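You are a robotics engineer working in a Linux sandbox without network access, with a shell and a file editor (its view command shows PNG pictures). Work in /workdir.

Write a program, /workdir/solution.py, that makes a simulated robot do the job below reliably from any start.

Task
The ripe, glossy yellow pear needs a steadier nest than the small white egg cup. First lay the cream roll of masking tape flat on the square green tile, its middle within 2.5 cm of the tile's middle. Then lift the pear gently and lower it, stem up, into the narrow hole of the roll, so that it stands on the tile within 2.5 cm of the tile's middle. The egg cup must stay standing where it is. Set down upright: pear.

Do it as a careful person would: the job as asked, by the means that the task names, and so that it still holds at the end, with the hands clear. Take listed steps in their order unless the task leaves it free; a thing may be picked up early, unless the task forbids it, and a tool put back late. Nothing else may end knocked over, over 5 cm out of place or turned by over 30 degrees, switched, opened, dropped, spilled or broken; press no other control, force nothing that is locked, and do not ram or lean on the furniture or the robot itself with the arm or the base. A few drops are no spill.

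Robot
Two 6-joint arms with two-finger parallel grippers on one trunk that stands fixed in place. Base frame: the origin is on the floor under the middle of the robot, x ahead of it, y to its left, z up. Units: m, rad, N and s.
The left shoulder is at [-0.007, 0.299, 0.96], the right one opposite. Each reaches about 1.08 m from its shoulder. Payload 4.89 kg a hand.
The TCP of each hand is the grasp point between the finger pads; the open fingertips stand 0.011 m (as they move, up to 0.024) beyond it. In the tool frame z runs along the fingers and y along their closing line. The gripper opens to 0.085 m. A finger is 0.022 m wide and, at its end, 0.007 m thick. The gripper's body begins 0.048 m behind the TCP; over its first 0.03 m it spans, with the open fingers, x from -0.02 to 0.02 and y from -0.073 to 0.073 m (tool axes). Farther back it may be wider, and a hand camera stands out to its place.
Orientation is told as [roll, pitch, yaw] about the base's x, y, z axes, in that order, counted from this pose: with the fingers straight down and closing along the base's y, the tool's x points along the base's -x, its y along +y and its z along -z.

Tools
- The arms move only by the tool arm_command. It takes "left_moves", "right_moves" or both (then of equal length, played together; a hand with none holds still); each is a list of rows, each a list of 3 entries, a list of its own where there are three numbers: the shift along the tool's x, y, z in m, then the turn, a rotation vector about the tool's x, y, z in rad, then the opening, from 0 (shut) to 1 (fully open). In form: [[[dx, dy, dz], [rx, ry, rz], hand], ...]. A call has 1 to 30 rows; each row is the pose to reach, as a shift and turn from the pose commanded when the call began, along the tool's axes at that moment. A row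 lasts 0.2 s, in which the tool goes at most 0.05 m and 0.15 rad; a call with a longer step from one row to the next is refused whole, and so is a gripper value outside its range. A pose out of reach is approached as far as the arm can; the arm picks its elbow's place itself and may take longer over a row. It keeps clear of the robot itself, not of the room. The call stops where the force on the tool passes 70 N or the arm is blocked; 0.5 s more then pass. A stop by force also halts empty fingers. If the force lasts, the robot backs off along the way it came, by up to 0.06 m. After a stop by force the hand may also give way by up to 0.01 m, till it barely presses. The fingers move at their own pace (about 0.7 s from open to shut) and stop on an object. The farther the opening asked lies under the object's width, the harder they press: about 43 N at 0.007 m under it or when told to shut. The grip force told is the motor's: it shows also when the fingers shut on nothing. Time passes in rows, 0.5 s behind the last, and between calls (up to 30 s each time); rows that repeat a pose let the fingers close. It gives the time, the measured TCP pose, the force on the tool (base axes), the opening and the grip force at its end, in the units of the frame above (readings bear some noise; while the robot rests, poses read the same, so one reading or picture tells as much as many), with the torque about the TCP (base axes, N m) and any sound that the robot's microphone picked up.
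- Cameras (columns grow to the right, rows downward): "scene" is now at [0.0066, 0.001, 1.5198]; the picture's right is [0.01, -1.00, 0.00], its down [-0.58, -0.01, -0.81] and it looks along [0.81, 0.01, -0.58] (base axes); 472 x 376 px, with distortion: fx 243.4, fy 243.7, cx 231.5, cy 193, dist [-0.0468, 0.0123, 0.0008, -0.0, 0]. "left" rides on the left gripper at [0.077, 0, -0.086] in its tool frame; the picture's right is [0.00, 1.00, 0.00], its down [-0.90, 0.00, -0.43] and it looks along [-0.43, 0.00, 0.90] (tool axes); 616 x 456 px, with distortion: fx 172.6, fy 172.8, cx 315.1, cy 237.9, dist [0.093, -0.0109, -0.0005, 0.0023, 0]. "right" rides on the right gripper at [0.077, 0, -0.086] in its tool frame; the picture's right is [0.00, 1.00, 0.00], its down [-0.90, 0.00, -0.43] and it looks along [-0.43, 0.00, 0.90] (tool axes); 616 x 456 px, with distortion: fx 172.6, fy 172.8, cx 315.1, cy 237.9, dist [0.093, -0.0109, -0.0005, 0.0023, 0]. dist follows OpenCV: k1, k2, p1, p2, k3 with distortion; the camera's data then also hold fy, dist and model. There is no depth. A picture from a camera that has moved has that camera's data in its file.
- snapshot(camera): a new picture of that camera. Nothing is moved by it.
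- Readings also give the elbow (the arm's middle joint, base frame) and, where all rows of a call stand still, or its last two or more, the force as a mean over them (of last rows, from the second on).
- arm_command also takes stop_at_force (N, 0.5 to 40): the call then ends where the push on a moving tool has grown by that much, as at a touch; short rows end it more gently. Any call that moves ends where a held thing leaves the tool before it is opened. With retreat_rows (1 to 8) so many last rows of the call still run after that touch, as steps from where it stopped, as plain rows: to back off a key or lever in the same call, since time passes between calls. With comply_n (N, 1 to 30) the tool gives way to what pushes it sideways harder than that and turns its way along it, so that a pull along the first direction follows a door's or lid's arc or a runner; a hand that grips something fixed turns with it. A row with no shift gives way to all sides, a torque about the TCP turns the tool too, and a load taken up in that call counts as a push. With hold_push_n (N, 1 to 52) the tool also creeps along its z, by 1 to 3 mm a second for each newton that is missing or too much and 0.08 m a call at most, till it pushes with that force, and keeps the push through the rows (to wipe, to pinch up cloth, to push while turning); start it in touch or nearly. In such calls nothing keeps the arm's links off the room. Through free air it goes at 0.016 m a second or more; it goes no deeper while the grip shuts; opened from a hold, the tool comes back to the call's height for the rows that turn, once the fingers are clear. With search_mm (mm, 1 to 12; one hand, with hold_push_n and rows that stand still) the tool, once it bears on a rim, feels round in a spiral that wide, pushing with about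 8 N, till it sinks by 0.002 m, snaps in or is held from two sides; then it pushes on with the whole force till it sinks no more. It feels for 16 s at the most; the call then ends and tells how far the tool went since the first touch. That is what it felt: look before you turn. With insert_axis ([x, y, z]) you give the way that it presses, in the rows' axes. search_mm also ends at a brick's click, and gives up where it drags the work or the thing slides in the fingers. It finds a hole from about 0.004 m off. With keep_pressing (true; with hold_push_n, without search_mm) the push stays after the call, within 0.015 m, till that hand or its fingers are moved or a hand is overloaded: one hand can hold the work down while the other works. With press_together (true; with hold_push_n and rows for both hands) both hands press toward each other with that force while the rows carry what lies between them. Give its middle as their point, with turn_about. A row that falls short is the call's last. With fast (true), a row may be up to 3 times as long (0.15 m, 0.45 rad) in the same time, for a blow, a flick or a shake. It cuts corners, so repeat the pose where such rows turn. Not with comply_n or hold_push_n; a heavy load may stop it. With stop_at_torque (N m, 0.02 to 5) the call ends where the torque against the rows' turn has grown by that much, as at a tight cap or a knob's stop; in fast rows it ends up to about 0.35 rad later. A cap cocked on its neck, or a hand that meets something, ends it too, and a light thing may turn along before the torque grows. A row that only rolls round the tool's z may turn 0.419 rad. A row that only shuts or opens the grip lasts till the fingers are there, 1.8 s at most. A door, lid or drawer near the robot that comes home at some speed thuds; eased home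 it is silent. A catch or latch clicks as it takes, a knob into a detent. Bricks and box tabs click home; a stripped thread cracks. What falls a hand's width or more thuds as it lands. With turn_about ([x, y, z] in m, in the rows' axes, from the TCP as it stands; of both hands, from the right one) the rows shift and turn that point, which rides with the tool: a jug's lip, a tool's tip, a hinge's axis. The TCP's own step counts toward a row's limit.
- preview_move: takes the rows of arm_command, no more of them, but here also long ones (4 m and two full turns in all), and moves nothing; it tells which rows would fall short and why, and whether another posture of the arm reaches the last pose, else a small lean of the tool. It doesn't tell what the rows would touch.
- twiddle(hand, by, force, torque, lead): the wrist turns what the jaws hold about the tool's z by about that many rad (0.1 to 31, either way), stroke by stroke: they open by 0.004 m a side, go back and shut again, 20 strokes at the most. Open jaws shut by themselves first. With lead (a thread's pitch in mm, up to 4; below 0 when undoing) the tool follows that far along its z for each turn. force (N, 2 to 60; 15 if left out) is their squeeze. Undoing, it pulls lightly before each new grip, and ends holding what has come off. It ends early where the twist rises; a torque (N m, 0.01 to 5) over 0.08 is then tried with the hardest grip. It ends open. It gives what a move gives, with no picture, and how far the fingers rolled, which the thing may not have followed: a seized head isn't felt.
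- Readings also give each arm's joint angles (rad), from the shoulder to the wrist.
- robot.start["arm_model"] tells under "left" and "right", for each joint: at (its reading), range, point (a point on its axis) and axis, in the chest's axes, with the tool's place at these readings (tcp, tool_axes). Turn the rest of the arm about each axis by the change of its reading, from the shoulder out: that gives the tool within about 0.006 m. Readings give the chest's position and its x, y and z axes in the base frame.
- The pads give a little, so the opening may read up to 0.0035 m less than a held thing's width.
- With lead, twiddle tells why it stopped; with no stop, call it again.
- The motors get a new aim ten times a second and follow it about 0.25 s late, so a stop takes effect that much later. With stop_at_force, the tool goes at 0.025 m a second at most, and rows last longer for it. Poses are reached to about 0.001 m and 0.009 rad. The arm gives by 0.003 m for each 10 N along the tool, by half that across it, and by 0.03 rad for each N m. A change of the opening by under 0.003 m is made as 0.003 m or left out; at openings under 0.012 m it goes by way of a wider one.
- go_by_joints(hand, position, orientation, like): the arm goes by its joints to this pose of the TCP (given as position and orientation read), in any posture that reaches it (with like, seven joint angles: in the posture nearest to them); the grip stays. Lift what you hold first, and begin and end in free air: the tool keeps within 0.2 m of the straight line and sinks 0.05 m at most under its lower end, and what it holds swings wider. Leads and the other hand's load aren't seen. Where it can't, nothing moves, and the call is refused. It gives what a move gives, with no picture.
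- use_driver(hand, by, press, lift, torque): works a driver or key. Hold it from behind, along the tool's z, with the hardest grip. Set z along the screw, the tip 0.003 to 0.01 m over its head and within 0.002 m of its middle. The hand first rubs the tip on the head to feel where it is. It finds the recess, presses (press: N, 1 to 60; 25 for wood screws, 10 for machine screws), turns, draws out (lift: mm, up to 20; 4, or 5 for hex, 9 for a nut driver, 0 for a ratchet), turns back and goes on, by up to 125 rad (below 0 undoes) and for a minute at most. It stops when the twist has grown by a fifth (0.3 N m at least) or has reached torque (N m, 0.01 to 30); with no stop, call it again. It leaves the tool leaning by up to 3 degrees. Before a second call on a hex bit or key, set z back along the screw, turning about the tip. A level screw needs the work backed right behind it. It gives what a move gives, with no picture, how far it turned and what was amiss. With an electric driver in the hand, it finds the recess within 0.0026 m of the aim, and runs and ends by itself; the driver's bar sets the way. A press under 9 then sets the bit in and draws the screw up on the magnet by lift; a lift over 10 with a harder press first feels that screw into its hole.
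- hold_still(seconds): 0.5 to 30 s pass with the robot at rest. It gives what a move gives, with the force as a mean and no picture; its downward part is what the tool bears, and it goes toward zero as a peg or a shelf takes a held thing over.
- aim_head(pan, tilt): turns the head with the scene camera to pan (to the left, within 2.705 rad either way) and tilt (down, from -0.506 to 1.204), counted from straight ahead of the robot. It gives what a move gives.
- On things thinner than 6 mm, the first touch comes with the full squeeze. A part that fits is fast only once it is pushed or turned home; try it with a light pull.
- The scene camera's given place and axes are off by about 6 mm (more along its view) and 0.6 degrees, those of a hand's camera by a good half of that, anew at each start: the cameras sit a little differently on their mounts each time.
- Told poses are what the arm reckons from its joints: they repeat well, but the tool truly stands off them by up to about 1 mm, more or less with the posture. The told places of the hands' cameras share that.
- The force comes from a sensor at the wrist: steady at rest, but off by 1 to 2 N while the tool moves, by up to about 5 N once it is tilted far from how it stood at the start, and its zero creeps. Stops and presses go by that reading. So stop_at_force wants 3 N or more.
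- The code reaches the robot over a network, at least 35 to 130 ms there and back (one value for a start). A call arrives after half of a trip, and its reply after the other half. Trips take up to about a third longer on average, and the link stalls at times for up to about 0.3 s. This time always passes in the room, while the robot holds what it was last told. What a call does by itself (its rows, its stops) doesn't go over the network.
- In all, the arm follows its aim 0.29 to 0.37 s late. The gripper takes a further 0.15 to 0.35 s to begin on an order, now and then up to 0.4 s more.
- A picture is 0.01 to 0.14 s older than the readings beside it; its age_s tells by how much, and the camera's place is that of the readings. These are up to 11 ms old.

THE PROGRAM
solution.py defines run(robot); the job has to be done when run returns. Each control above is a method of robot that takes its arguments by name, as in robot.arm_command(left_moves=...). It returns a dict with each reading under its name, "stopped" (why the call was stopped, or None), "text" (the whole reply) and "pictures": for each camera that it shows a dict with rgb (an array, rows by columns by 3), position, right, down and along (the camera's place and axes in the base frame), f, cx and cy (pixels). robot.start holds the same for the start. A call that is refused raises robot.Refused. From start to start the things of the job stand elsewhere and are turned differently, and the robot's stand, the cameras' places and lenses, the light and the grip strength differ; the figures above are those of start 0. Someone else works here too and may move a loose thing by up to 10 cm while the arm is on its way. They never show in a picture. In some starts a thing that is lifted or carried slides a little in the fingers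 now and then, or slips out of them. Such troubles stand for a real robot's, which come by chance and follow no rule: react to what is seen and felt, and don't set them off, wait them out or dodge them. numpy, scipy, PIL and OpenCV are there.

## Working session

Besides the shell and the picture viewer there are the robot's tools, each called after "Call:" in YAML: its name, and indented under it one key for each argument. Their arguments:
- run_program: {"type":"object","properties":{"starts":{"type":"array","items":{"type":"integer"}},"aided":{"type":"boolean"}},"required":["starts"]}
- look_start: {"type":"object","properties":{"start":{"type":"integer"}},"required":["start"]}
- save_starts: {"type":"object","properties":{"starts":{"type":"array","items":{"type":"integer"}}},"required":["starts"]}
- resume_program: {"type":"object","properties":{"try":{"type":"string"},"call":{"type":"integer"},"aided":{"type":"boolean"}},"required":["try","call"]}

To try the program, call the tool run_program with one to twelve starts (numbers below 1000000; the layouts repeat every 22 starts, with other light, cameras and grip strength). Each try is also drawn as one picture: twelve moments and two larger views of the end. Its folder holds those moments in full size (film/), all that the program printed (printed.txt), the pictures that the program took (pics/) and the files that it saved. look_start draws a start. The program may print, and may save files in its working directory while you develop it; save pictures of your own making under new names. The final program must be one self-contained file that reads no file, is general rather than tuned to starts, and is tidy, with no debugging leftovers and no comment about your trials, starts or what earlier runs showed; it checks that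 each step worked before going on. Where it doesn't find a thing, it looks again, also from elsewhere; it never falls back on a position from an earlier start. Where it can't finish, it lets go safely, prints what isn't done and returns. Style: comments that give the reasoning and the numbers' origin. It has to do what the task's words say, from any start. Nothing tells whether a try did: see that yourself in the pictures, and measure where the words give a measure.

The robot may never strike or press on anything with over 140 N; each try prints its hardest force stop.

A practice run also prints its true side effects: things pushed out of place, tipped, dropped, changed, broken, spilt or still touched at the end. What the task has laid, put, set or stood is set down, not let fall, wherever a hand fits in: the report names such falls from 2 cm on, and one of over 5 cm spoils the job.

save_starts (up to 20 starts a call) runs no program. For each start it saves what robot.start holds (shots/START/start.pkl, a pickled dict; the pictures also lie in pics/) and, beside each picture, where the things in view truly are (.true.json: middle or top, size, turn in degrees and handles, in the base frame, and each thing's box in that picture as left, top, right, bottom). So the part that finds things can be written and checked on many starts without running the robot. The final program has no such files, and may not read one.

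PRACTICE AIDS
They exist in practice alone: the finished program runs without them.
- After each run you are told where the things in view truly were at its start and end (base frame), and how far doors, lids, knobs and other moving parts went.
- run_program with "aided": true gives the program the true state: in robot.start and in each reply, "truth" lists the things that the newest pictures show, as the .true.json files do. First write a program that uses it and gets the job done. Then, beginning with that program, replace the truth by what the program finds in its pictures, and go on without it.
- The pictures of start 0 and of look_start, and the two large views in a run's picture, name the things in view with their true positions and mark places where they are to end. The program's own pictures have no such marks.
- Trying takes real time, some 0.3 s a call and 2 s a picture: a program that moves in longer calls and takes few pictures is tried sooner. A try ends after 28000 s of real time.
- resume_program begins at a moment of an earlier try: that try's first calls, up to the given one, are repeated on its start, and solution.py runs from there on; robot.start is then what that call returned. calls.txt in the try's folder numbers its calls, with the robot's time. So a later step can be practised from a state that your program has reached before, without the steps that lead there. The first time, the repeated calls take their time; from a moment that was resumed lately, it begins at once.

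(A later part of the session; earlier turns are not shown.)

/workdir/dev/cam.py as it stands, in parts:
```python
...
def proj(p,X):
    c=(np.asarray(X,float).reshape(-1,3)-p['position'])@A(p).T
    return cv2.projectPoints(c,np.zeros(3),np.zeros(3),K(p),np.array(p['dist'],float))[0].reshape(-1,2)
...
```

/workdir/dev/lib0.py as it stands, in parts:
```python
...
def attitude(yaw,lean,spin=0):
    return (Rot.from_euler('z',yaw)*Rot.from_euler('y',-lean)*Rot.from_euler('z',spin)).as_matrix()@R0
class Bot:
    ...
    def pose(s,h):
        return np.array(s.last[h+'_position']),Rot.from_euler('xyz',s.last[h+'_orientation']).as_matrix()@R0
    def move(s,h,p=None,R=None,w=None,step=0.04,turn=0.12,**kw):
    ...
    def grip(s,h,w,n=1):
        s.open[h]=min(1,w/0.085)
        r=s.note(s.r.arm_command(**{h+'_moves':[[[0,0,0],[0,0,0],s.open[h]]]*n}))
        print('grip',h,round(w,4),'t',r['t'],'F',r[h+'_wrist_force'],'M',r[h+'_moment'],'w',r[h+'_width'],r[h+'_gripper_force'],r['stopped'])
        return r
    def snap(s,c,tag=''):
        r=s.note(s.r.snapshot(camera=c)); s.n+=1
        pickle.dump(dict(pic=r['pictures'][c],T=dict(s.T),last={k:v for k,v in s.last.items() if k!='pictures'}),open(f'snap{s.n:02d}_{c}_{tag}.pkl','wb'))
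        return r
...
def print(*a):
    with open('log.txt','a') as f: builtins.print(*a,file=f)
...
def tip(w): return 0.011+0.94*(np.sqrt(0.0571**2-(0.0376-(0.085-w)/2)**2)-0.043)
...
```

```bash
cd /workdir; cat dev/lib0.py > solution.py; cat >> solution.py <<'E'
def run(robot):
    b=Bot(robot)
    C=lambda n:np.array(b.T[n]['centre'])
    p=C('pear'); yaw=np.arctan2(p[1]+0.42,p[0]-0.06)-0.15
    R=attitude(yaw,0.7); f=np.array([np.cos(yaw),np.sin(yaw),0])
    b.move('right',p-f*0.07+Z*0.09,R,w=0.085); b.snap('right')
    p=C('pear'); b.move('right',p-f*0.06+Z*0.045,R)
    for h in [-0.026,-0.022,-0.019,-0.016,-0.013,-0.010,-0.007,-0.004]:
        b.snap('right')
        p=C('pear'); c=C('egg cup'); ax=p-c-Z*0.036; ax/=np.linalg.norm(ax)
        Rg=Rot.align_vectors([ax],[Z])[0].as_matrix()@R
        g=p+ax*h-Rg@[0.011,0,tip(0.064)]
        b.move('right',g,Rg,step=0.015,w=0.08)
        r0=b.grip('right',0.072,3)
        for w in np.arange(0.067,0.04,-0.0032):
            r=b.grip('right',w)
            if r['right_gripper_force']>14: break
        b.move('right',g+Z*0.006,Rg,step=0.001); r2=b.grip('right',w,8)
        b.snap('right')
        print('TEST',h,round(w,4),'|',r['right_width'],r['right_gripper_force'],round(r['right_wrist_force'][2]-r0['right_wrist_force'][2],1),'|',r2['right_width'],r2['right_gripper_force'],np.round(C('pear')-p,3),b.T['pear']['tilt'])
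        if C('pear')[2]-p[2]>0.0015: b.move('right',b.pose('right')[0]-Z*(C('pear')[2]-p[2]),Rg,step=0.001)
        b.grip('right',0.08)
E
```

```text
(no output)
```

Call:
run_program:
  starts: [2,3,4,10]
  aided: true

```text
start 2: the program ran to its end; ended at 131 s after 102 calls; force stops 0; side effects: none; picture: runs/009_start2/film.png
truly, at the start (base frame, m): masking tape roll middle [0.596, 0.275, 0.947], turned 0.0 degrees; wall tile middle [0.808, -0.102, 0.924], turned 22.0 degrees; pear middle [0.699, -0.354, 1.028], turned 54.0 degrees; egg cup middle [0.702, -0.35, 0.951], turned 53.0 degrees; steel scourer middle [0.684, 0.17, 0.942]
truly, at the end (base frame, m): masking tape roll middle [0.596, 0.275, 0.947], turned 0.0 degrees; wall tile middle [0.808, -0.102, 0.924], turned 22.0 degrees; pear middle [0.702, -0.356, 1.027], turned 62.0 degrees; egg cup middle [0.705, -0.349, 0.951], turned 59.0 degrees; safety glasses middle [0.85, -0.551, 0.937], turned 0.0 degrees; steel scourer middle [0.684, 0.17, 0.942]

start 3: the program ran to its end; ended at 158 s after 105 calls; force stops 0; side effects: none; picture: runs/009_start3/film.png
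truly, at the start (base frame, m): masking tape roll middle [0.646, 0.325, 0.947], turned 0.0 degrees; wall tile middle [0.673, -0.03, 0.924], turned 54.0 degrees; pear middle [0.945, -0.27, 1.028], turned 58.0 degrees; egg cup middle [0.948, -0.266, 0.951], turned 57.0 degrees; steel scourer middle [0.734, 0.22, 0.942]
truly, at the end (base frame, m): masking tape roll middle [0.646, 0.325, 0.947], turned 0.0 degrees; wall tile middle [0.673, -0.03, 0.924], turned 54.0 degrees; pear middle [0.942, -0.27, 1.024], turned 71.0 degrees; egg cup middle [0.95, -0.262, 0.951], turned 60.0 degrees; safety glasses middle [0.9, -0.501, 0.937], turned 0.0 degrees; steel scourer middle [0.734, 0.22, 0.942]

start 4: the program ran to its end; ended at 140 s after 101 calls; force stops 0; side effects: none; picture: runs/009_start4/film.png
truly, at the start (base frame, m): masking tape roll middle [0.646, 0.225, 0.947], turned 0.0 degrees; wall tile middle [0.724, -0.168, 0.924], turned 162.0 degrees; pear middle [0.78, -0.481, 1.028], turned 110.0 degrees; egg cup middle [0.778, -0.476, 0.951], turned 110.0 degrees
truly, at the end (base frame, m): masking tape roll middle [0.646, 0.225, 0.947], turned 0.0 degrees; wall tile middle [0.724, -0.168, 0.924], turned 162.0 degrees; pear middle [0.786, -0.487, 1.026], turned 109.0 degrees; egg cup middle [0.782, -0.48, 0.951], turned 112.0 degrees; safety glasses middle [0.9, -0.601, 0.937], turned 0.0 degrees; kettle lid middle [0.931, -0.905, 1.135], turned to -0.0 degrees (shut 0.0, open 82.0)
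truly, parts that move: kettle lid turns from 0 (shut) to 82 (open) degrees: -0 at the start, -0 to -0 on the way, -0 at the end

start 10: the program ran to its end; ended at 141 s after 114 calls; force stops 0; side effects: none; picture: runs/009_start10/film.png
truly, at the start (base frame, m): masking tape roll middle [0.596, 0.325, 0.947], turned 0.0 degrees; wall tile middle [0.653, -0.171, 0.924], turned -175.0 degrees; pear middle [0.946, -0.071, 1.028], turned -150.0 degrees; egg cup middle [0.942, -0.073, 0.951], turned -151.0 degrees; steel scourer middle [0.684, 0.22, 0.942]
truly, at the end (base frame, m): masking tape roll middle [0.596, 0.325, 0.947], turned 0.0 degrees; wall tile middle [0.653, -0.171, 0.924], turned -175.0 degrees; pear middle [0.952, -0.064, 1.024], turned -145.0 degrees; egg cup middle [0.945, -0.072, 0.951], turned -151.0 degrees; dish brush middle [0.823, 0.165, 0.894], turned -9.0 degrees; tap spout middle [1.0, 0.258, 1.115], turned to 0.0 degrees (shut -45.0, open 50.0); tap lever middle [1.049, 0.245, 1.174], turned to -0.0 degrees (shut 0.0, open 28.0); steel scourer middle [0.684, 0.22, 0.942]
truly, parts that move: tap spout turns from -45 (shut) to 50 (open) degrees: 0 at the start, 0 to 0 on the way, 0 at the end; tap lever turns from 0 (shut) to 28 (open) degrees: -0 at the start, -0 to -0 on the way, -0 at the end
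```

```bash
cd /workdir/runs; grep TEST 009_start*/log.txt | sed 's/.log.txt:TEST//; s/009_start//'
```

```text
10 -0.026 0.0542 | 0.0616 15.4 0.4 | 0.0616 15.7 [0.002 0.    0.004] 10
10 -0.022 0.0542 | 0.0612 14.6 -0.2 | 0.0612 14.8 [0.002 0.    0.004] 13
10 -0.019 0.0542 | 0.0612 15.1 2.8 | 0.0612 14.5 [0.001 0.    0.005] 15
10 -0.016 0.051 | 0.0599 22.5 2.2 | 0.0596 22.3 [0.002 0.    0.003] 16
10 -0.013 0.051 | 0.0589 22.8 -0.4 | 0.0589 22.5 [0.001 0.    0.003] 18
10 -0.01 0.051 | 0.0583 15.5 0.3 | 0.0583 14.9 [0.    0.001 0.005] 21
10 -0.007 0.0478 | 0.0563 22.7 3.2 | 0.0563 22.8 [0.001 0.002 0.003] 25
10 -0.004 0.0478 | 0.0556 17.9 -0.3 | 0.0556 18.0 [0.002 0.002 0.003] 24
2 -0.026 0.0574 | 0.062 18.3 2.9 | 0.062 17.1 [0.001 0.001 0.004] 7
2 -0.022 0.0574 | 0.0627 18.6 0.2 | 0.0627 18.1 [0.003 0.    0.003] 12
2 -0.019 0.0574 | 0.0625 17.0 0.2 | 0.0625 17.0 [0.001 0.    0.004] 14
2 -0.016 0.0574 | 0.062 17.4 0.3 | 0.062 17.2 [0.001 0.    0.004] 14
2 -0.013 0.0574 | 0.062 17.1 0.1 | 0.062 16.7 [ 0.002 -0.001  0.005] 17
2 -0.01 0.0542 | 0.0587 17.2 4.0 | 0.0576 12.4 [0.003 0.002 0.   ] 14
2 -0.007 0.051 | 0.0563 20.7 3.3 | 0.0548 14.5 [0.001 0.003 0.001] 12
2 -0.004 0.0478 | 0.0539 20.7 2.6 | 0.0528 16.3 [0.001 0.002 0.001] 9
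3 -0.026 0.0542 | 0.0616 18.8 2.2 | 0.0616 19.2 [0.001 0.001 0.004] 6
3 -0.022 0.0542 | 0.0619 20.1 2.8 | 0.0619 19.7 [0.002 0.    0.003] 13
3 -0.019 0.0542 | 0.0619 20.2 0.1 | 0.0619 19.5 [0.002 0.    0.004] 15
3 -0.016 0.0638 | 0.0636 20.3 1.5 | 0.0644 0.1 [ 0.     0.    -0.001] 25
3 -0.013 0.0542 | 0.0597 18.7 2.4 | 0.0583 11.5 [0.    0.003 0.001] 21
3 -0.01 0.051 | 0.058 19.2 3.7 | 0.056 13.5 [0.    0.003 0.001] 22
3 -0.007 0.0478 | 0.0547 19.7 3.3 | 0.0532 20.2 [0.001 0.003 0.001] 23
3 -0.004 0.0446 | 0.0521 19.9 1.9 | 0.0511 17.7 [0.003 0.003 0.001] 25
4 -0.026 0.0574 | 0.0616 20.8 0.3 | 0.0616 19.4 [ 0.002 -0.003  0.004] 14
4 -0.022 0.0574 | 0.0612 21.6 0.1 | 0.0612 21.6 [ 0.001 -0.002  0.005] 15
4 -0.019 0.0574 | 0.0608 19.5 0.2 | 0.0608 19.3 [ 0.    -0.002  0.004] 15
4 -0.016 0.0574 | 0.0604 16.4 0.1 | 0.0604 16.4 [ 0.001 -0.002  0.004] 15
4 -0.013 0.0542 | 0.0588 21.4 2.6 | 0.0584 20.0 [ 0.001 -0.001  0.002] 14
4 -0.01 0.0542 | 0.058 18.8 2.4 | 0.0572 15.1 [0.001 0.001 0.001] 13
4 -0.007 0.0542 | 0.0568 15.9 2.8 | 0.0556 6.0 [0. 0. 0.] 14
4 -0.004 0.051 | 0.0544 17.4 2.6 | 0.0528 12.0 [0. 0. 0.] 15
```

```bash
cd /workdir/runs; grep -a -B9 "TEST -0.016" 009_start3/log.txt | cut -c1-170; for s in 14 19 9 3 11; do echo == $s; grep -a "SEE \(rollat\|rolllift\|tilehover\|rolldown\|rollleft\)" 008_start$s/log.txt | cut -c5-65 | tr '\n' ';'; echo; done; python3 - <<'E'
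import pickle,glob,cv2,numpy as np
fs=sorted(glob.glob('008_start14/snap*.pkl')); print([f[12:] for f in fs][13:])
sel=[0,1,3,4,5,6,7,8,9,11,12,14,16,18,19,20]
ims=[]
for i in sel:
    im=pickle.load(open(fs[i],'rb'))['pic']['rgb'][...,::-1].copy(); im=cv2.resize(im,(400,296),interpolation=cv2.INTER_AREA); cv2.putText(im,fs[i][16:-4],(3,12),0,0.45,(0,0,255)); ims.append(im)
cv2.imwrite('../dev/a.jpg',np.vstack([np.hstack(ims[k:k+4]) for k in range(0,16,4)]))
E
```

```text
TEST -0.019 0.0542 | 0.0619 20.2 0.1 | 0.0619 19.5 [0.002 0.    0.004] 15
move right [ 0.9425 -0.2722  1.0284] -> [0.9426, -0.2721, 1.0294] [0.213, -0.796, -0.122] F [-1.1, -1.3, 0.7] w 0.0619 20.4 None []
grip right 0.08 t 63.0 F [-1.3, -1.4, 1.1] M [0.06, 0.03, 0.13] w 0.08 0.0 None
move right [ 0.9393 -0.2749  1.0301] -> [0.9391, -0.2752, 1.0303] [0.291, -0.831, -0.189] F [-0.7, -1.2, 0.7] w 0.08 0.0 None []
grip right 0.072 t 66.0 F [-0.6, -1.4, 0.5] M [0.06, 0.05, 0.15] w 0.072 0.0 None
grip right 0.067 t 67.2 F [-0.5, -1.2, 0.4] M [0.05, 0.05, 0.13] w 0.0673 0.1 None
grip right 0.0638 t 69.2 F [-1.8, -1.4, 2.0] M [0.09, 0.0, 0.13] w 0.0636 20.3 stopped in row 1 (right hand): the held thing left the tool; the commanded pose is now the 
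move right [ 0.9393 -0.2749  1.0361] -> [0.9394, -0.2753, 1.0359] [0.291, -0.831, -0.189] F [-0.6, -2.1, 0.3] w 0.0644 0.2 None []
grip right 0.0638 t 73.7 F [-0.3, -1.9, 0.3] M [0.07, 0.09, 0.16] w 0.0644 0.1 None
TEST -0.016 0.0638 | 0.0636 20.3 1.5 | 0.0644 0.1 [ 0.     0.    -0.001] 25
== 14
rollat 11.6 0.0451 0.1 mask [0.596, 0.275, 0.947] 2 wall [0.6;rolllift 17.1 0.0175 22.6 mask [0.603, 0.278, 1.001] 18 wall ;tilehover 22.4 0.0161 22.6 mask [0.677, -0.203, 1.005] 18 wal;rolldown 26.1 0.0161 23.0 mask [0.677, -0.204, 0.968] 17 wall;rollleft 30.0 0.0403 0.1 mask [0.684, -0.206, 0.953] 0 wall [;
== 19
rollat 10.7 0.0451 0.1 mask [0.696, 0.275, 0.947] 2 wall [0.7;rolllift 15.0 0.0168 42.9 mask [0.703, 0.277, 1.002] 17 wall ;tilehover 19.6 0.0168 42.8 mask [0.73, -0.112, 1.005] 17 wall;rolldown 23.3 0.0168 42.9 mask [0.732, -0.112, 0.966] 15 wall;rollleft 27.1 0.0401 0.0 mask [0.738, -0.115, 0.953] 0 wall [;
== 9
rollat 11.4 0.0452 0.0 mask [0.646, 0.275, 0.947] 2 wall [0.7;rolllift 15.8 0.0175 42.7 mask [0.649, 0.277, 1.011] 4 wall [;tilehover 20.6 0.0149 42.8 mask [0.726, -0.152, 1.01] 20 wall;rolldown 24.2 0.0149 42.1 mask [0.728, -0.151, 0.969] 20 wall;rollleft 28.1 0.0399 0.0 mask [0.735, -0.153, 0.953] 0 wall [;
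== 3
rollat 11.8 0.0452 0.0 mask [0.646, 0.325, 0.947] 2 wall [0.6;rolllift 16.5 0.0173 22.1 mask [0.65, 0.326, 1.01] 6 wall [0.;tilehover 21.3 0.0173 22.5 mask [0.677, -0.032, 1.01] 8 wall ;rolldown 27.1 0.0173 21.9 mask [0.678, -0.031, 0.961] 7 wall ;rollleft 32.4 0.0409 0.0 mask [0.68, -0.03, 0.953] 0 wall [0.;
== 11
rollat 11.6 0.0452 0.1 mask [0.696, 0.275, 0.947] 2 wall [0.8;rolllift 16.0 0.0177 39.7 mask [0.698, 0.277, 1.01] 4 wall [0;tilehover 20.6 0.0177 39.8 mask [0.825, -0.099, 1.013] 5 wall;rolldown 25.4 0.0177 39.7 mask [0.823, -0.098, 0.956] 4 wall ;rollleft 29.5 0.0394 0.0 mask [0.825, -0.099, 0.953] 0 wall [;
['snap14_right_pearat.pkl', 'snap15_right_peargrip.pkl', 'snap16_right_pearlift.pkl', 'snap17_right_nesthover.pkl', 'snap18_right_nesthover.pkl', 'snap19_right_peardown.pkl', 'snap20_right_pearfree.pkl', 'snap21_right_end.pkl', 'snap22_scene_.pkl']
```

View /workdir/dev/a.jpg

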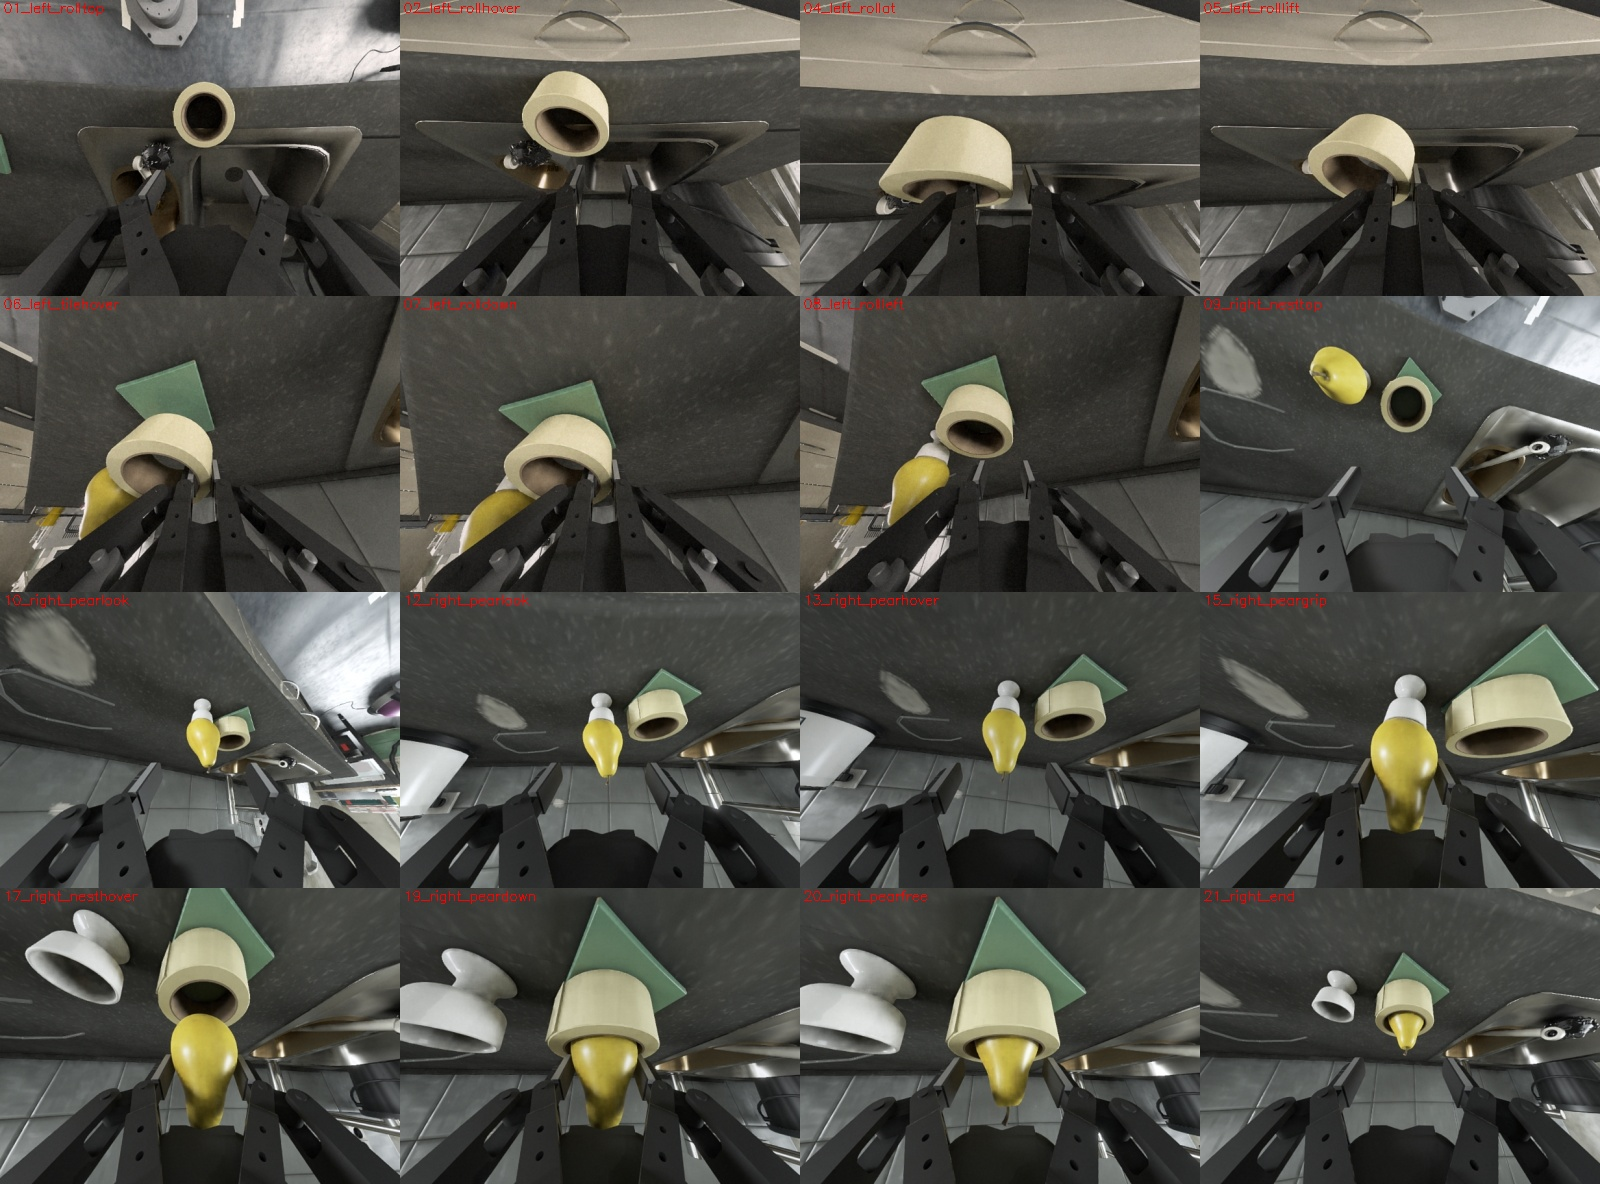

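```bash
cd /workdir/dev; cat > data.py <<'E'
import pickle,glob,json,numpy as np
def starts():
    for s in range(40):
        T={}
        for f in glob.glob(f'/workdir/shots/{s}/pics/*.true.json'):
            for t in json.load(open(f))['things']: T[t['name']]=t
        yield s,pickle.load(open(f'/workdir/shots/{s}/start.pkl','rb')),T
def snaps(run):
    return [(f.split('/')[-1][4:-4],pickle.load(open(f,'rb'))) for f in sorted(glob.glob(f'/workdir/runs/{run}/snap*.pkl'))]
S8=[1,2,3,4,6,7,8,9,10,11,14,19]
RO,TI='masking tape roll','wall tile'
E
python3 - <<'E'
from data import *; from cam import *
import collections
st=collections.defaultdict(list)
def feat(p):
    im=cv2.GaussianBlur(p['rgb'].astype(np.float32),(0,0),0.8)+8
    u=np.log(im[...,0]/im[...,1]); v=np.log(im[...,2]/im[...,1]); g=im[...,1]
    m=(g>35)&(g<240)
    u0,v0=np.median(u[m]),np.median(v[m])
    return np.dstack([u-u0,v-v0,g/np.median(g),g]),(u0,v0,np.median(g))
def add(k,F,p,X):
    for x,y in proj(p,X).round().astype(int):
        if 0<=y<F.shape[0] and 0<=x<F.shape[1]: st[k].append(F[y,x])
a=np.linspace(0,6.28,12)[:-1]; ring=np.c_[np.cos(a),np.sin(a),0*a]
def go(k,p,T,which):
    F,w=feat(p); st[k+' wb'].append(w); r=np.array(T[RO]['centre']); d=p['position']-r; d[2]=0; d/=np.linalg.norm(d)
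    if 'r' in which:
        if k!='scene': add(k+' rolltop',F,p,r+ring*0.046+[0,0,0.025])
        if np.linalg.norm((p['position']-r)[:2])>0.1: add(k+' rollside',F,p,[r+d*0.052])
        add(k+' core',F,p,[r-d*0.038+[0,0,0.012]])
    if 't' in which: add(k+' tile',F,p,np.array(T[TI]['centre'])+ring*0.02)
    if 'p' in which: add(k+' pear',F,p,np.array(T['pear']['centre'])+ring*0.01-[0,0,0.015])
    if k=='scene': add('cabinet',F,p,r+[[-0.065,-0.2,-0.17],[-0.065,-0.55,-0.3]]); add('counter',F,p,r+[[0,-0.95,-0.027]])
for s,d,T in starts(): go('scene',d['pictures']['scene'],T,'rtp')
for s in S8:
    for n,d in snaps(f'008_start{s}'):
        if 'rolltop' in n or 'rollhover' in n: go('left',d['pic'],d['T'],'r')
        if 'nesttop' in n : go('right',d['pic'],d['T'],'r')
        if 'pearlook' in n or 'pearat' in n: go('right',d['pic'],d['T'],'p')
for s,d,T in starts(): go('right',d['pictures']['right'],T,'t')
np.set_printoptions(precision=2,suppress=True,linewidth=200)
for k in sorted(st): print(k.ljust(15),*np.percentile(st[k],[3,15,50,97],axis=0).T)
E
```

```text
cabinet         [0.03 0.04 0.05 0.06] [-0.11 -0.1  -0.08 -0.05] [1.1  1.24 1.44 1.88] [116.47 124.3  142.13 174.77]
counter         [-0.02 -0.01 -0.    0.01] [-0.04 -0.03 -0.02  0.02] [0.52 0.56 0.63 0.75] [54.2  55.56 61.17 76.27]
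left core       [0.09 0.12 0.13 0.16] [-0.22 -0.19 -0.15 -0.12] [0.63 0.85 1.12 1.51] [ 49.42  72.51 104.64 149.24]
left rollside   [-0.07 -0.04 -0.02  0.01] [-0.09 -0.09 -0.05  0.13] [2.09 2.53 2.76 2.95] [207.03 226.15 240.01 262.86]
left rolltop    [-0.03  0.    0.02  0.07] [-0.18 -0.17 -0.15 -0.08] [0.97 1.87 2.22 2.58] [ 86.35 159.19 196.16 260.26]
left wb         [0.01 0.02 0.03 0.07] [-0.14 -0.12 -0.1  -0.06] [ 71.67  77.29  87.3  123.63]
right core      [0.07 0.1  0.14 0.16] [-0.25 -0.2  -0.17 -0.14] [0.61 0.7  0.9  1.77] [ 49.36  55.32  71.85 140.55]
right pear      [0.01 0.04 0.09 0.13] [-0.84 -0.8  -0.73 -0.17] [2.05 2.28 2.56 3.08] [140.34 167.9  192.2  247.17]
right rolltop   [0.   0.01 0.02 0.06] [-0.2  -0.18 -0.15 -0.11] [1.62 2.32 2.45 2.61] [132.29 179.07 192.6  211.36]
right tile      [-0.24 -0.24 -0.23  0.02] [-0.18 -0.17 -0.16  0.02] [0.69 0.93 1.82 2.02] [ 49.58  71.73 133.16 176.4 ]
right wb        [-0.06 -0.02  0.02  0.05] [-0.12 -0.11 -0.07 -0.01] [60.39 69.02 75.54 89.39]
scene core      [0.04 0.13 0.16 0.19] [-0.25 -0.24 -0.2  -0.15] [0.38 0.48 0.61 1.51] [ 42.08  46.88  57.98 153.37]
scene pear      [0.01 0.06 0.1  0.14] [-0.85 -0.81 -0.72  0.01] [0.33 1.29 1.73 2.3 ] [ 29.96 134.98 169.71 224.82]
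scene rollside  [0.03 0.03 0.04 0.05] [-0.26 -0.24 -0.23 -0.18] [1.35 1.43 1.61 2.19] [136.2  149.71 165.62 197.31]
scene tile      [-0.24 -0.24 -0.23 -0.2 ] [-0.17 -0.16 -0.15 -0.12] [0.97 1.04 1.16 1.38] [ 89.46 105.85 112.29 147.36]
scene wb        [-0.03 -0.02  0.02  0.07] [-0.12 -0.1  -0.07 -0.01] [ 77.11  84.7   98.27 130.61]
```

```bash
cd /workdir/dev; cat > p1_vision.py <<'E'
UP = np.array([0.0, 0.0, 1.0])


def unit(v):
    return v / np.linalg.norm(v, axis=-1, keepdims=True)


def turn(rotvec):
    return Rotation.from_rotvec(rotvec).as_matrix()


def tipping(axis):
    """The shortest rotation that takes the vertical onto `axis`."""
    return Rotation.align_vectors([axis], [UP])[0].as_matrix()


def apart(a, b):
    """Distance of two points in plan view."""
    return float(np.hypot(*(a - b)[:2]))


class Pose(NamedTuple):
    """A place and its axes (columns) in the base frame."""
    at: np.ndarray
    axes: np.ndarray

    def point(self, local):
        return self.at + np.asarray(local) @ self.axes.T

    def __matmul__(self, local):
        return Pose(self.point(local.at), self.axes @ local.axes)

    def inverse(self):
        return Pose(-self.at @ self.axes, self.axes.T)

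    def shifted(self, by):
        return Pose(self.at + by, self.axes)

    def nudged(self, step):
        return Pose(self.at + step[:3], turn(step[3:]) @ self.axes)

    @property
    def tilt(self):
        return float(np.arccos(np.clip(self.axes[2, 2], -1, 1)))


# ---------------------------------------------------------------- pictures

class View:
    """One picture with its camera. `mount` is the camera's seating error (shift and
    rotation vector in its own axes), shared by all its views and refined in place."""

    def __init__(self, picture, mount):
        self.mount = mount
        self.told = Pose(np.array(picture["position"], float),
                         np.array([picture[k] for k in ("right", "down", "along")], float).T)
        self.focal = np.array([picture["f"], picture.get("fy", picture["f"])], float)
        self.centre = np.array([picture["cx"], picture["cy"]], float)
        self.dist = np.array(picture.get("dist", np.zeros(5)), float)
        # The darker half of any picture here is grey (worktop, floor, gripper), so it gives
        # the colour cast. The offset of 8 counts keeps grain in dark parts from looking coloured.
        rgb = cv2.GaussianBlur(picture["rgb"].astype(np.float32), (0, 0), 0.7) + 8
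        self.level = float(np.median(rgb[..., 1]))
        grey = rgb[rgb[..., 1] <= self.level]
        self.rgb = (rgb / np.median(grey / grey[:, 1:2], axis=0)).astype(np.float32)

    def camera(self, mount=None):
        mount = self.mount if mount is None else mount
        return self.told @ Pose(mount[:3], turn(mount[3:]))

    def pixels(self, points, mount=None):
        """Where points of the base frame show; NaN for those outside the lens's field."""
        camera = self.camera(mount)
        seen = (points - camera.at) @ camera.axes
        x, y = (seen[:, :2] / np.maximum(seen[:, 2:], 1e-3)).T
        k1, k2, p1, p2, k3 = self.dist
        r2 = x * x + y * y
        radial = np.where(r2 < 4.5, 1 + r2 * (k1 + r2 * (k2 + r2 * k3)), np.nan)
        bent = np.c_[x * radial + 2 * p1 * x * y + p2 * (r2 + 2 * x * x),
                     y * radial + 2 * p2 * x * y + p1 * (r2 + 2 * y * y)]
        return bent * self.focal + self.centre

    def at_height(self, pixels, height):
        """Where the rays through these pixels meet a level plane; NaN if they never do."""
        camera = self.camera()
        flat = ((pixels - self.centre) / self.focal).reshape(-1, 1, 2)
        flat = cv2.undistortPoints(flat, np.eye(3), self.dist).reshape(-1, 2)
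        rays = np.c_[flat, np.ones(len(flat))] @ camera.axes.T
        length = (height - camera.at[2]) / rays[:, 2:]
        return camera.at + rays * np.where(length > 0, length, np.nan)

    def sample(self, pixels):
        pixels = pixels.astype(np.float32)
        return cv2.remap(self.rgb, pixels[..., 0], pixels[..., 1], cv2.INTER_CUBIC,
                         borderMode=cv2.BORDER_REPLICATE)


def hues(rgb):
    """Red and blue against green, as log ratios: these don't change with the brightness."""
    log = np.log(np.maximum(rgb, 1))
    return log[..., 0] - log[..., 1], log[..., 2] - log[..., 1]


# Each thing is a rigid model about its own middle. `outline(eye)` gives the points of its
# outline as seen from `eye`, with the direction of the edge and the outward direction there.
# `contrast` weighs red, green and blue into a value that falls by at least `step` (as a share
# of the picture's level) across that outline. `wobble` is the tilt (rad) to reckon with.
# Sizes are measured on the things themselves, in close pictures.

class Roll:
    name = "roll"
    radius, hole, height = 0.052, 0.0395, 0.050
    rise, span, wobble = 0.025, 0.11, 0.04
    contrast, step = (1.0, 0.0, 0.0), 0.25
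    start_yaws = (0.0,)

    @staticmethod
    def coloured(rgb, level):
        red, blue = hues(rgb)
        bright = rgb[..., 1] / level
        cream = (blue < -0.12) & (bright > 1.2)
        glaring = rgb[..., 1] > 205
        return (cream | glaring) & (blue > -0.42) & (abs(red - 0.01) < 0.075)

    @classmethod
    def outline(cls, eye):
        angle = np.linspace(0, 2 * np.pi, 72, endpoint=False)
        out = np.c_[np.cos(angle), np.sin(angle), 0 * angle]
        along, top = np.cross(UP, out), UP * cls.height / 2
        # Where the wall faces the camera its lower rim bounds the roll, elsewhere its upper.
        rim = out * cls.radius + np.where((out @ eye > cls.radius)[:, None], -top, top)
        parts = [(rim, along, out), ((out * cls.hole + top)[::2], along[::2], -out[::2])]
        away = np.hypot(*eye[:2])
        if away > 1.5 * cls.radius:
            for sign in (-1, 1):
                a = np.arctan2(eye[1], eye[0]) + sign * np.arccos(cls.radius / away)
                side = np.tile([np.cos(a), np.sin(a), 0.0], (6, 1))
                line = side * cls.radius + np.linspace(-0.8, 0.8, 6)[:, None] * top
                parts.append((line, np.tile(UP, (6, 1)), side))
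        return [np.vstack(part) for part in zip(*parts)]


class Tile:
    name = "tile"
    side, height = 0.100, 0.008
    rise, span, wobble = 0.004, 0.12, 0.02
    contrast, step = (-1.0, 1.0, 0.0), 0.08
    start_yaws = (0.0, 0.39, 0.79, 1.18)

    @staticmethod
    def coloured(rgb, level):
        red, blue = hues(rgb)
        return (red < -0.13) & (blue < -0.04) & (blue > -0.4) & (rgb[..., 1] > 0.6 * level)

    @classmethod
    def outline(cls, eye):
        out = np.repeat([[1.0, 0, 0], [0, 1, 0], [-1, 0, 0], [0, -1, 0]], 20, axis=0)
        along, top = np.cross(UP, out), UP * cls.height / 2
        points = (out + along * np.tile(np.linspace(-0.9, 0.9, 20), 4)[:, None]) * cls.side / 2
        return points + np.where((out @ eye > cls.side / 2)[:, None], -top, top), along, out


def lathe(profile):
    """Surface points and normals of the solid that a (radius, height) profile sweeps out."""
    profile = np.array(profile)
    arc = np.r_[0, np.cumsum(np.linalg.norm(np.diff(profile, axis=0), axis=1))]
    curve, steps = CubicSpline(arc, profile), np.linspace(0, arc[-1], 90)
    angle = np.linspace(0, 2 * np.pi, 120, endpoint=False)

    def sweep(r, h):
        return np.c_[np.outer(r, np.cos(angle)).ravel(), np.outer(r, np.sin(angle)).ravel(),
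                     np.repeat(h, len(angle))]

    dr, dh = unit(curve(steps, 1)).T
    return sweep(*curve(steps).T), sweep(dh, -dr)


class Pear:
    name = "pear"
    height = 0.097
    rise, span, wobble = 0.108, 0.085, 0.25      # its middle stands this high in the egg cup
    contrast, step = (0.5, 0.5, -1.0), 0.2
    start_yaws = (0.0,)
    profile = PROFILE
    points, normals = lathe(profile)

    @staticmethod
    def coloured(rgb, level):
        red, blue = hues(rgb)
        return (blue < -0.45) & (abs(red - 0.06) < 0.13) & (rgb[..., 1] > 0.7 * level)

    @classmethod
    def outline(cls, eye):
        rays = unit(cls.points - eye)
        grazed = np.flatnonzero(abs((rays * cls.normals).sum(1)) < 0.04)
        grazed = grazed[::max(1, len(grazed) // 100)]
        return cls.points[grazed], np.cross(rays[grazed], cls.normals[grazed]), cls.normals[grazed]


class Edges(NamedTuple):
    """Outline points of a model, the edges found for them, and how many were looked for."""
    local: np.ndarray
    normal: np.ndarray
    found: np.ndarray
    sought: int


def find_edges(view, thing, pose, reach):
    """Search across the predicted outline, `reach` pixels to either side, for the real one."""
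    local, along, out = thing.outline(pose.inverse().point(view.camera().at))
    pixels = view.pixels(pose.point(local))
    tangent = view.pixels(pose.point(local + 1e-4 * along)) - pixels
    outward = view.pixels(pose.point(local + 1e-4 * out)) - pixels
    normal = tangent[:, ::-1] * (1, -1) / (np.linalg.norm(tangent, axis=1, keepdims=True) + 1e-12)
    normal *= np.sign((normal * outward).sum(1, keepdims=True))
    inside = (pixels > 3) & (pixels < np.array(view.rgb.shape[1::-1]) - 4) & np.isfinite(normal)
    sought, inside = len(local), inside.all(1)
    local, normal, pixels = local[inside], normal[inside], pixels[inside]
    if not len(local):
        return Edges(local, normal, pixels, sought)

    # Samples lie half a pixel apart. The fall is taken over 2 px, and the thing's own colour
    # is asked for 2 px inside it, clear of the blur.
    offsets = np.arange(-2 * round(reach) - 4, 2 * round(reach) + 5) / 2
    colours = view.sample(pixels[:, None] + offsets[:, None] * normal[:, None])
    value = colours @ thing.contrast / view.level
    fall = value[:, :-4] - value[:, 4:]
    before, here, after = fall[:, 1:-3], fall[:, 2:-2], fall[:, 3:-1]
    offsets = offsets[4:-4]
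    fits = (here >= before) & (here > after) & (here > thing.step / 2)
    fits &= thing.coloured(colours[:, :-8], view.level)
    merit = np.where(fits, np.sqrt(abs(here)) / (1 + (offsets / reach) ** 2), 0)
    rows = np.flatnonzero(merit.max(1) > 0)
    best = merit[rows].argmax(1)
    before, here, after = before[rows, best], here[rows, best], after[rows, best]
    shift = offsets[best] + 0.25 * (after - before) / (2 * here - before - after)
    return Edges(local[rows], normal[rows], pixels[rows] + shift[:, None] * normal[rows], sought)


def misfit(view, edges, pose, mount=None):
    """How many pixels each edge lies outside the model's outline."""
    gap = ((edges.found - view.pixels(pose.point(edges.local), mount)) * edges.normal).sum(1)
    return np.nan_to_num(gap, nan=50.0)


def support(view, thing, pose):
    """The share of the outline that the picture bears out."""
    edges = find_edges(view, thing, pose, 3)
    return np.sum(abs(misfit(view, edges, pose)) < 1.5) / max(edges.sought, 1)


class Sighting(NamedTuple):
    """A thing, a guess of its pose, the doubt in that guess (3 shifts, 3 turns), its views."""
    thing: type
    guess: Pose
    doubt: np.ndarray
    views: list


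def doubt(sideways, height, tilt):
    return np.array([sideways, sideways, height, tilt, tilt, 1.0])


# A hand camera's seating is off by some 3 mm and 0.35 degrees (robot's data).
MOUNT_DOUBT = np.array([0.003, 0.003, 0.004, 0.006, 0.006, 0.006])


def fit(sightings, reaches=(12, 6, 3, 2), mount=None):
    """Fit the models to their outlines in all views and return the poses. With `mount`, the
    seating of the one camera that took these views is fitted along with them, in place."""
    count = 6 * len(sightings)
    spread = np.concatenate([s.doubt for s in sightings] + [MOUNT_DOUBT] * (mount is not None))
    x = np.r_[np.zeros(count), [] if mount is None else mount]

    def poses(x):
        return [s.guess.nudged(x[6 * i:6 * i + 6]) for i, s in enumerate(sightings)]

    for reach in reaches:
        found = [(i, view, find_edges(view, s.thing, pose, reach))
                 for i, (s, pose) in enumerate(zip(sightings, poses(x))) for view in s.views]

        def gaps(x):
            now, seating = poses(x), None if mount is None else x[count:]
            return np.concatenate([misfit(view, edges, now[i], seating) for i, view, edges in found])

        for _ in range(3):
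            gap = gaps(x)
            slope = np.array([(gaps(x + 1e-3 * step) - gap) / 1e-3 for step in np.diag(spread)]).T
            # Cauchy weights let hidden or foreign edges drop out. Neighbouring points share
            # their errors, so each counts as good to 1.5 px only.
            weight = 1 / (1 + (gap / (0.35 * reach)) ** 2) / 1.5 ** 2
            x = x - spread * np.linalg.solve(slope.T * weight @ slope + np.eye(len(x)),
                                             slope.T @ (weight * gap) + x / spread)
        if mount is not None:
            mount[:] = x[count:]
    return poses(x)


def candidates(view, thing, height):
    """Guesses from patches of the thing's colour that are of about its size, likeliest first."""
    mask = thing.coloured(view.rgb, view.level).astype(np.uint8)
    mask = cv2.morphologyEx(mask, cv2.MORPH_OPEN, np.ones((2, 2), np.uint8))
    guesses = []
    for contour in cv2.findContours(mask, cv2.RETR_LIST, cv2.CHAIN_APPROX_SIMPLE)[0]:
        if cv2.contourArea(cv2.convexHull(contour)) < 25:
            continue
        pixel, radius = cv2.minEnclosingCircle(contour)
        at = view.at_height(np.array([pixel]), height)[0]
        distance = np.linalg.norm(at - view.camera().at)
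        ratio = 2 * radius * distance / view.focal[0] / thing.span
        if 0.4 < ratio < 2.5 and np.hypot(*at[:2]) < 1.5:
            guesses.append((abs(np.log(ratio)), at))
    return [at for _, at in sorted(guesses, key=lambda guess: guess[0])[:8]]


def detect(view, thing, height, height_doubt, near=None):
    """The thing's pose in one view and the support for it, trying `near` first."""
    def attempt(guess, sideways):
        # Search as far in the picture as a fifth of the thing's size.
        size = view.focal[0] * thing.span / np.linalg.norm(guess.at - view.camera().at)
        reaches = [max(2.0, size * share) for share in (0.2, 0.1, 0.05, 0.025, 0.0)]
        slack = doubt(sideways, height_doubt, thing.wobble)
        pose = fit([Sighting(thing, guess, slack, [view])], reaches)[0]
        return pose, support(view, thing, pose)

    best = (None, 0.0) if near is None else attempt(near, 0.02)
    for at in candidates(view, thing, height) if best[1] < 0.6 else ():
        for yaw in thing.start_yaws:
            best = max(best, attempt(Pose(at, turn(UP * yaw)), 0.05), key=lambda found: found[1])
        if best[1] > 0.75:
            break
    return best
E
cat > p0_head.py <<'E'
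from typing import NamedTuple

import cv2
import numpy as np
from scipy.interpolate import CubicSpline
from scipy.spatial.transform import Rotation

E
cat > V.py <<'E'
exec(open('/workdir/dev/p0_head.py').read())
PROFILE=[(0.008,-0.0485),(0.018,-0.046),(0.027,-0.039),(0.032,-0.030),(0.0335,-0.021),(0.032,-0.011),(0.028,0.0),(0.023,0.01),(0.019,0.02),(0.016,0.03),(0.0135,0.04),(0.0105,0.046),(0.005,0.0485)]
exec(compile(open('/workdir/dev/p1_vision.py').read(),'p1_vision.py','exec'))
from data import *
np.set_printoptions(precision=1,suppress=True,linewidth=200)
NAMES={Roll:RO,Tile:TI,Pear:'pear'}
def truth(T,th):
    t=T[NAMES[th]]; y=np.radians(t['yaw']); R=turn(UP*y)
    if th is Pear or (th is Roll and t['tilt']<=2): R=R@turn([0,-np.radians(t['tilt']),0])
    return Pose(np.array(t['centre']),R)
def draw(view,items,scale=1):
    im=np.clip(view.rgb[...,::-1],0,255).astype(np.uint8).copy(); im=cv2.resize(im,None,fx=scale,fy=scale,interpolation=cv2.INTER_CUBIC)
    for th,pose in items:
        if pose is None: continue
        loc=th.outline(pose.inverse().point(view.camera().at))[0]
        for p in view.pixels(pose.point(loc)):
            if np.isfinite(p).all(): cv2.circle(im,tuple(np.round((p+.5)*scale-.5).astype(int).tolist()),0 if scale<2 else 1,(0,0,255),-1)
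        for p in find_edges(view,th,pose,3).found: cv2.circle(im,tuple(np.round((p+.5)*scale-.5).astype(int).tolist()),0 if scale<2 else 1,(255,0,0),-1)
    return im
E
cat > t1.py <<'E'
from V import *
import time
t=time.time()
for s,d,T in starts():
    v=View(d['pictures']['scene'],np.zeros(6)); o=f'{s:2d}'
    for th in (Roll,Tile,Pear):
        p,q=detect(v,th,0.9+th.rise,0.05)
        o+=f' | {th.name} {q:.2f} '+('' if p is None else str(((p.at-truth(T,th).at)*1000).round().astype(int))).ljust(16)
    print(o)
print(time.time()-t)
E
python3 t1.py
```

```text
 0 | roll 1.00 [ 6 -3 -2]       | tile 1.00 [-11  -1  16]    | pear 1.00 [ 42 -15 -17]   
 1 | roll 0.78 [14  7 -4]       | tile 1.00 [19  6 -4]       | pear 0.78 [ 44  -2 -14]   
 2 | roll 1.00 [ 12  -2 -10]    | tile 1.00 [ 6 -4 -3]       | pear 0.85 [ 5 -7 -3]      
 3 | roll 0.97 [ 7 -8  1]       | tile 1.00 [ 2 -8  4]       | pear 0.72 [ 16 -12  -4]   
 4 | roll 0.91 [ 4 10 -1]       | tile 1.00 [ 7 11 -2]       | pear 0.46 [-4 23  5]      
 5 | roll 1.00 [ 27  16 -11]    | tile 1.00 [17 10 -3]       | pear 0.88 [ 47  -2 -18]   
 6 | roll 1.00 [13 14 -6]       | tile 1.00 [ 16   8 -11]    | pear 0.72 [ 15  16 -11]   
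 7 | roll 1.00 [  4   4 -13]    | tile 1.00 [-3 -2 -2]       | pear 0.48 [-5  7  0]      
 8 | roll 0.97 [-10  15 -14]    | tile 1.00 [  7  17 -25]    | pear 0.61 [-31  25   2]   
 9 | roll 1.00 [ 21  10 -17]    | tile 1.00 [11  3 -7]       | pear 0.92 [11  6 -6]      
10 | roll 0.94 [16 20 -7]       | tile 0.99 [-2 11  3]       | pear 0.75 [ 26   1 -16]   
11 | roll 0.97 [12  2 -8]       | tile 1.00 [-5  0  5]       | pear 1.00 [-15   3   8]   
12 | roll 0.91 [9 3 0]          | tile 1.00 [3 0 4]          | pear 0.71 [ 7 -8 -2]      
13 | roll 1.00 [ 28  20 -16]    | tile 1.00 [ 0 10  9]       | pear 0.72 [ 61 -17 -22]   
14 | roll 1.00 [ 24  14 -15]    | tile 1.00 [-1  6  3]       | pear 0.84 [ 29 -10 -19]   
15 | roll 0.96 [18  4 -8]       | tile 0.99 [6 2 1]          | pear 0.89 [ 37 -13 -18]   
16 | roll 0.97 [ 24   6 -21]    | tile 1.00 [ 13  -6 -13]    | pear 0.87 [-25  11  10]   
17 | roll 1.00 [ 31  12 -11]    | tile 1.00 [ 8  7 14]       | pear 0.82 [49 -4 -6]      
18 | roll 1.00 [ 9 10 -5]       | tile 1.00 [ 8  8 -5]       | pear 0.83 [ 5  9 -5]      
19 | roll 0.95 [11  5 -3]       | tile 1.00 [12  2  0]       | pear 0.88 [ 51  -4 -27]   
20 | roll 1.00 [ -1  -7 -12]    | tile 1.00 [ 2 -4 -7]       | pear 0.58 [ 17   9 -16]   
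21 | roll 0.92 [-3  4  0]       | tile 1.00 [-6  6  5]       | pear 0.33 [ 57  -4 -24]   
22 | roll 0.82 [7 7 1]          | tile 0.99 [7 7 5]          | pear 0.61 [28 -3 -9]      
23 | roll 1.00 [16  4 -7]       | tile 1.00 [6 1 9]          | pear 0.88 [15  0  8]      
24 | roll 0.99 [ 20  18 -22]    | tile 1.00 [ 16  12 -13]    | pear 0.88 [12  8 -9]      
25 | roll 1.00 [ -3   8 -18]    | tile 1.00 [ -5   2 -11]    | pear 0.25 [-52  35 -39]   
26 | roll 1.00 [ 25   2 -21]    | tile 1.00 [ 4 -5 -1]       | pear 0.93 [-5  2  3]      
27 | roll 1.00 [  8   3 -10]    | tile 1.00 [ 5 -1 -2]       | pear 0.92 [-8  7 10]      
28 | roll 0.99 [  5   8 -19]    | tile 1.00 [  3   4 -17]    | pear 0.62 [-41  18  11]   
29 | roll 0.97 [17  1 -3]       | tile 1.00 [ 5 -4  6]       | pear 0.00                 
30 | roll 1.00 [ 28  24 -16]    | tile 1.00 [11 12 -1]       | pear 0.81 [ 0 11  3]      
31 | roll 0.94 [14 -3 -3]       | tile 1.00 [ 2 -9  3]       | pear 0.99 [-6 -4  4]      
32 | roll 1.00 [ 4 14 -9]       | tile 1.00 [-9 11  4]       | pear 0.92 [-30  12  11]   
33 | roll 1.00 [ 9  6 -2]       | tile 1.00 [3 5 3]          | pear 0.91 [ 5  7 -1]      
34 | roll 0.93 [-4  2 -6]       | tile 1.00 [ 10   2 -12]    | pear 0.69 [-1  6 -1]      
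35 | roll 1.00 [ 1  5 -3]       | tile 1.00 [-3  4  7]       | pear 0.63 [ 34 -15 -13]   
36 | roll 0.99 [ 29  12 -21]    | tile 1.00 [ 0 -2  7]       | pear 0.90 [ 34 -17 -16]   
37 | roll 1.00 [ 27  16 -21]    | tile 1.00 [4 7 3]          | pear 1.00 [ 41 -10 -20]   
38 | roll 0.97 [ 31  13 -19]    | tile 1.00 [ 8 -1 -2]       | pear 0.84 [ 42 -20 -37]   
39 | roll 0.80 [ 5  8 -7]       | tile 1.00 [ 5 10 -8]       | pear 0.59 [ 11   3 -16]   
7.082140207290649
```

```bash
cd /workdir/dev; cat > t2.py <<'E'
from V import *
import V,sys
from scipy.optimize import least_squares
def setprof(P): Pear.profile=P; Pear.points,Pear.normals=lathe(P)
P=np.array(PROFILE)
D={s:snaps(f'008_start{s}') for s in S8}
for it in range(3):
    H=[];G=[];RG=[]
    for s in S8:
        m=np.zeros(6); sel=[(n,d) for n,d in D[s] if any(k in n for k in('nesttop','pearlook','pearhover','pearat'))]
        vs=[View(d['pic'],m) for n,d in sel]; T=sel[-1][1]['T']
        sg=[]
        for th in (Roll,Tile,Pear):
            tp=truth(T,th); dd=np.array([.0003]*3+[.01,.01,.01])
            sg.append(Sighting(th,tp,dd,vs))
        ps=fit(sg,(8,5,3,2,2),m)
        if it==2: print(s,m[:3]*1000,np.degrees(m[3:]))
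        for v in vs:
            e=find_edges(v,Pear,ps[2],3); dist=np.linalg.norm(v.camera().at-ps[2].at)
            H+=list(e.local[:,2]); G+=list(misfit(v,e,ps[2])*dist/v.focal[0])
            e=find_edges(v,Roll,ps[0],3); dist=np.linalg.norm(v.camera().at-ps[0].at)
            RG+=list(np.c_[np.hypot(*e.local[:,:2].T),e.local[:,2],misfit(v,e,ps[0])*dist/v.focal[0]])
    H=np.array(H);G=np.array(G);RG=np.array(RG)
    t=unit(np.gradient(P,axis=0)); n=np.c_[t[:,1],-t[:,0]]
    corr=[]
    for i,(r,h) in enumerate(P):
        k=abs(H-h)<(0.003 if abs(h)<0.04 else 0.0012)
        corr.append(np.median(G[k]) if k.sum()>20 else 0)
    print('corr mm',np.array(corr)*1000)
    print('roll',[round(1000*np.median(RG[k,2]),2) for k in (RG[:,0]<0.045,(RG[:,0]>0.045)&(RG[:,1]>0.024),(RG[:,0]>0.045)&(RG[:,1]<-0.024),abs(RG[:,1])<0.024)])
    P=P+n*np.array(corr)[:,None]; setprof(P)
print(np.round(P,4).tolist())
E
python3 t2.py
```

```text
corr mm [ 0.   2.7  0.8 -0.1  0.3  1.1  1.6  1.6  1.   0.1 -0.2 -0.2  0.1]
roll [np.float64(0.41), np.float64(-0.04), np.float64(-0.08), np.float64(0.38)]
corr mm [ 0.6  0.6  0.2  0.1  0.1  0.3  0.6  0.7  0.6  0.6 -0.  -0.4 -0.1]
roll [np.float64(0.41), np.float64(0.01), np.float64(-0.03), np.float64(0.45)]
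1 [-2.3  0.7 -0.7] [-0.1  0.  -0.4]
2 [ 0.2 -4.6 -0.6] [-0.6 -0.2 -0. ]
3 [ 2.9  0.9 -8.8] [ 0.3  0.1 -0.3]
4 [-4.  -2.8  1.2] [-0.  -0.2  0.1]
6 [ 7.  -2.7 -1.8] [-0.8 -0.7 -0.3]
7 [-2.3 -1.3 -1.7] [0.2 0.1 0. ]
8 [-0.2  1.3 -2.2] [ 0.2 -0.2 -0.2]
9 [-4.2  4.5  5.1] [0.3 0.2 0.1]
10 [1.5 4.  2.3] [-0.   0.6  0.5]
11 [-0.8  3.5 -1.2] [ 0.3 -0.1 -0. ]
14 [1.  3.5 5.6] [-0.2  0.  -0.1]
19 [ 4.5 -0.6 -0.5] [-0.4  0.1 -0.1]
corr mm [ 0.2  0.1  0.3  0.2  0.  -0.   0.2  0.1  0.   0.3  0.1  0.3  0. ]
roll [np.float64(0.44), np.float64(0.03), np.float64(0.0), np.float64(0.51)]
[[0.008, -0.0493], [0.0195, -0.049], [0.0279, -0.0397], [0.0322, -0.0301], [0.0339, -0.021], [0.0333, -0.0107], [0.0301, 0.0009], [0.0252, 0.011], [0.0205, 0.0206], [0.0169, 0.0303], [0.0133, 0.0399], [0.0103, 0.0458], [0.005, 0.0485]]
```

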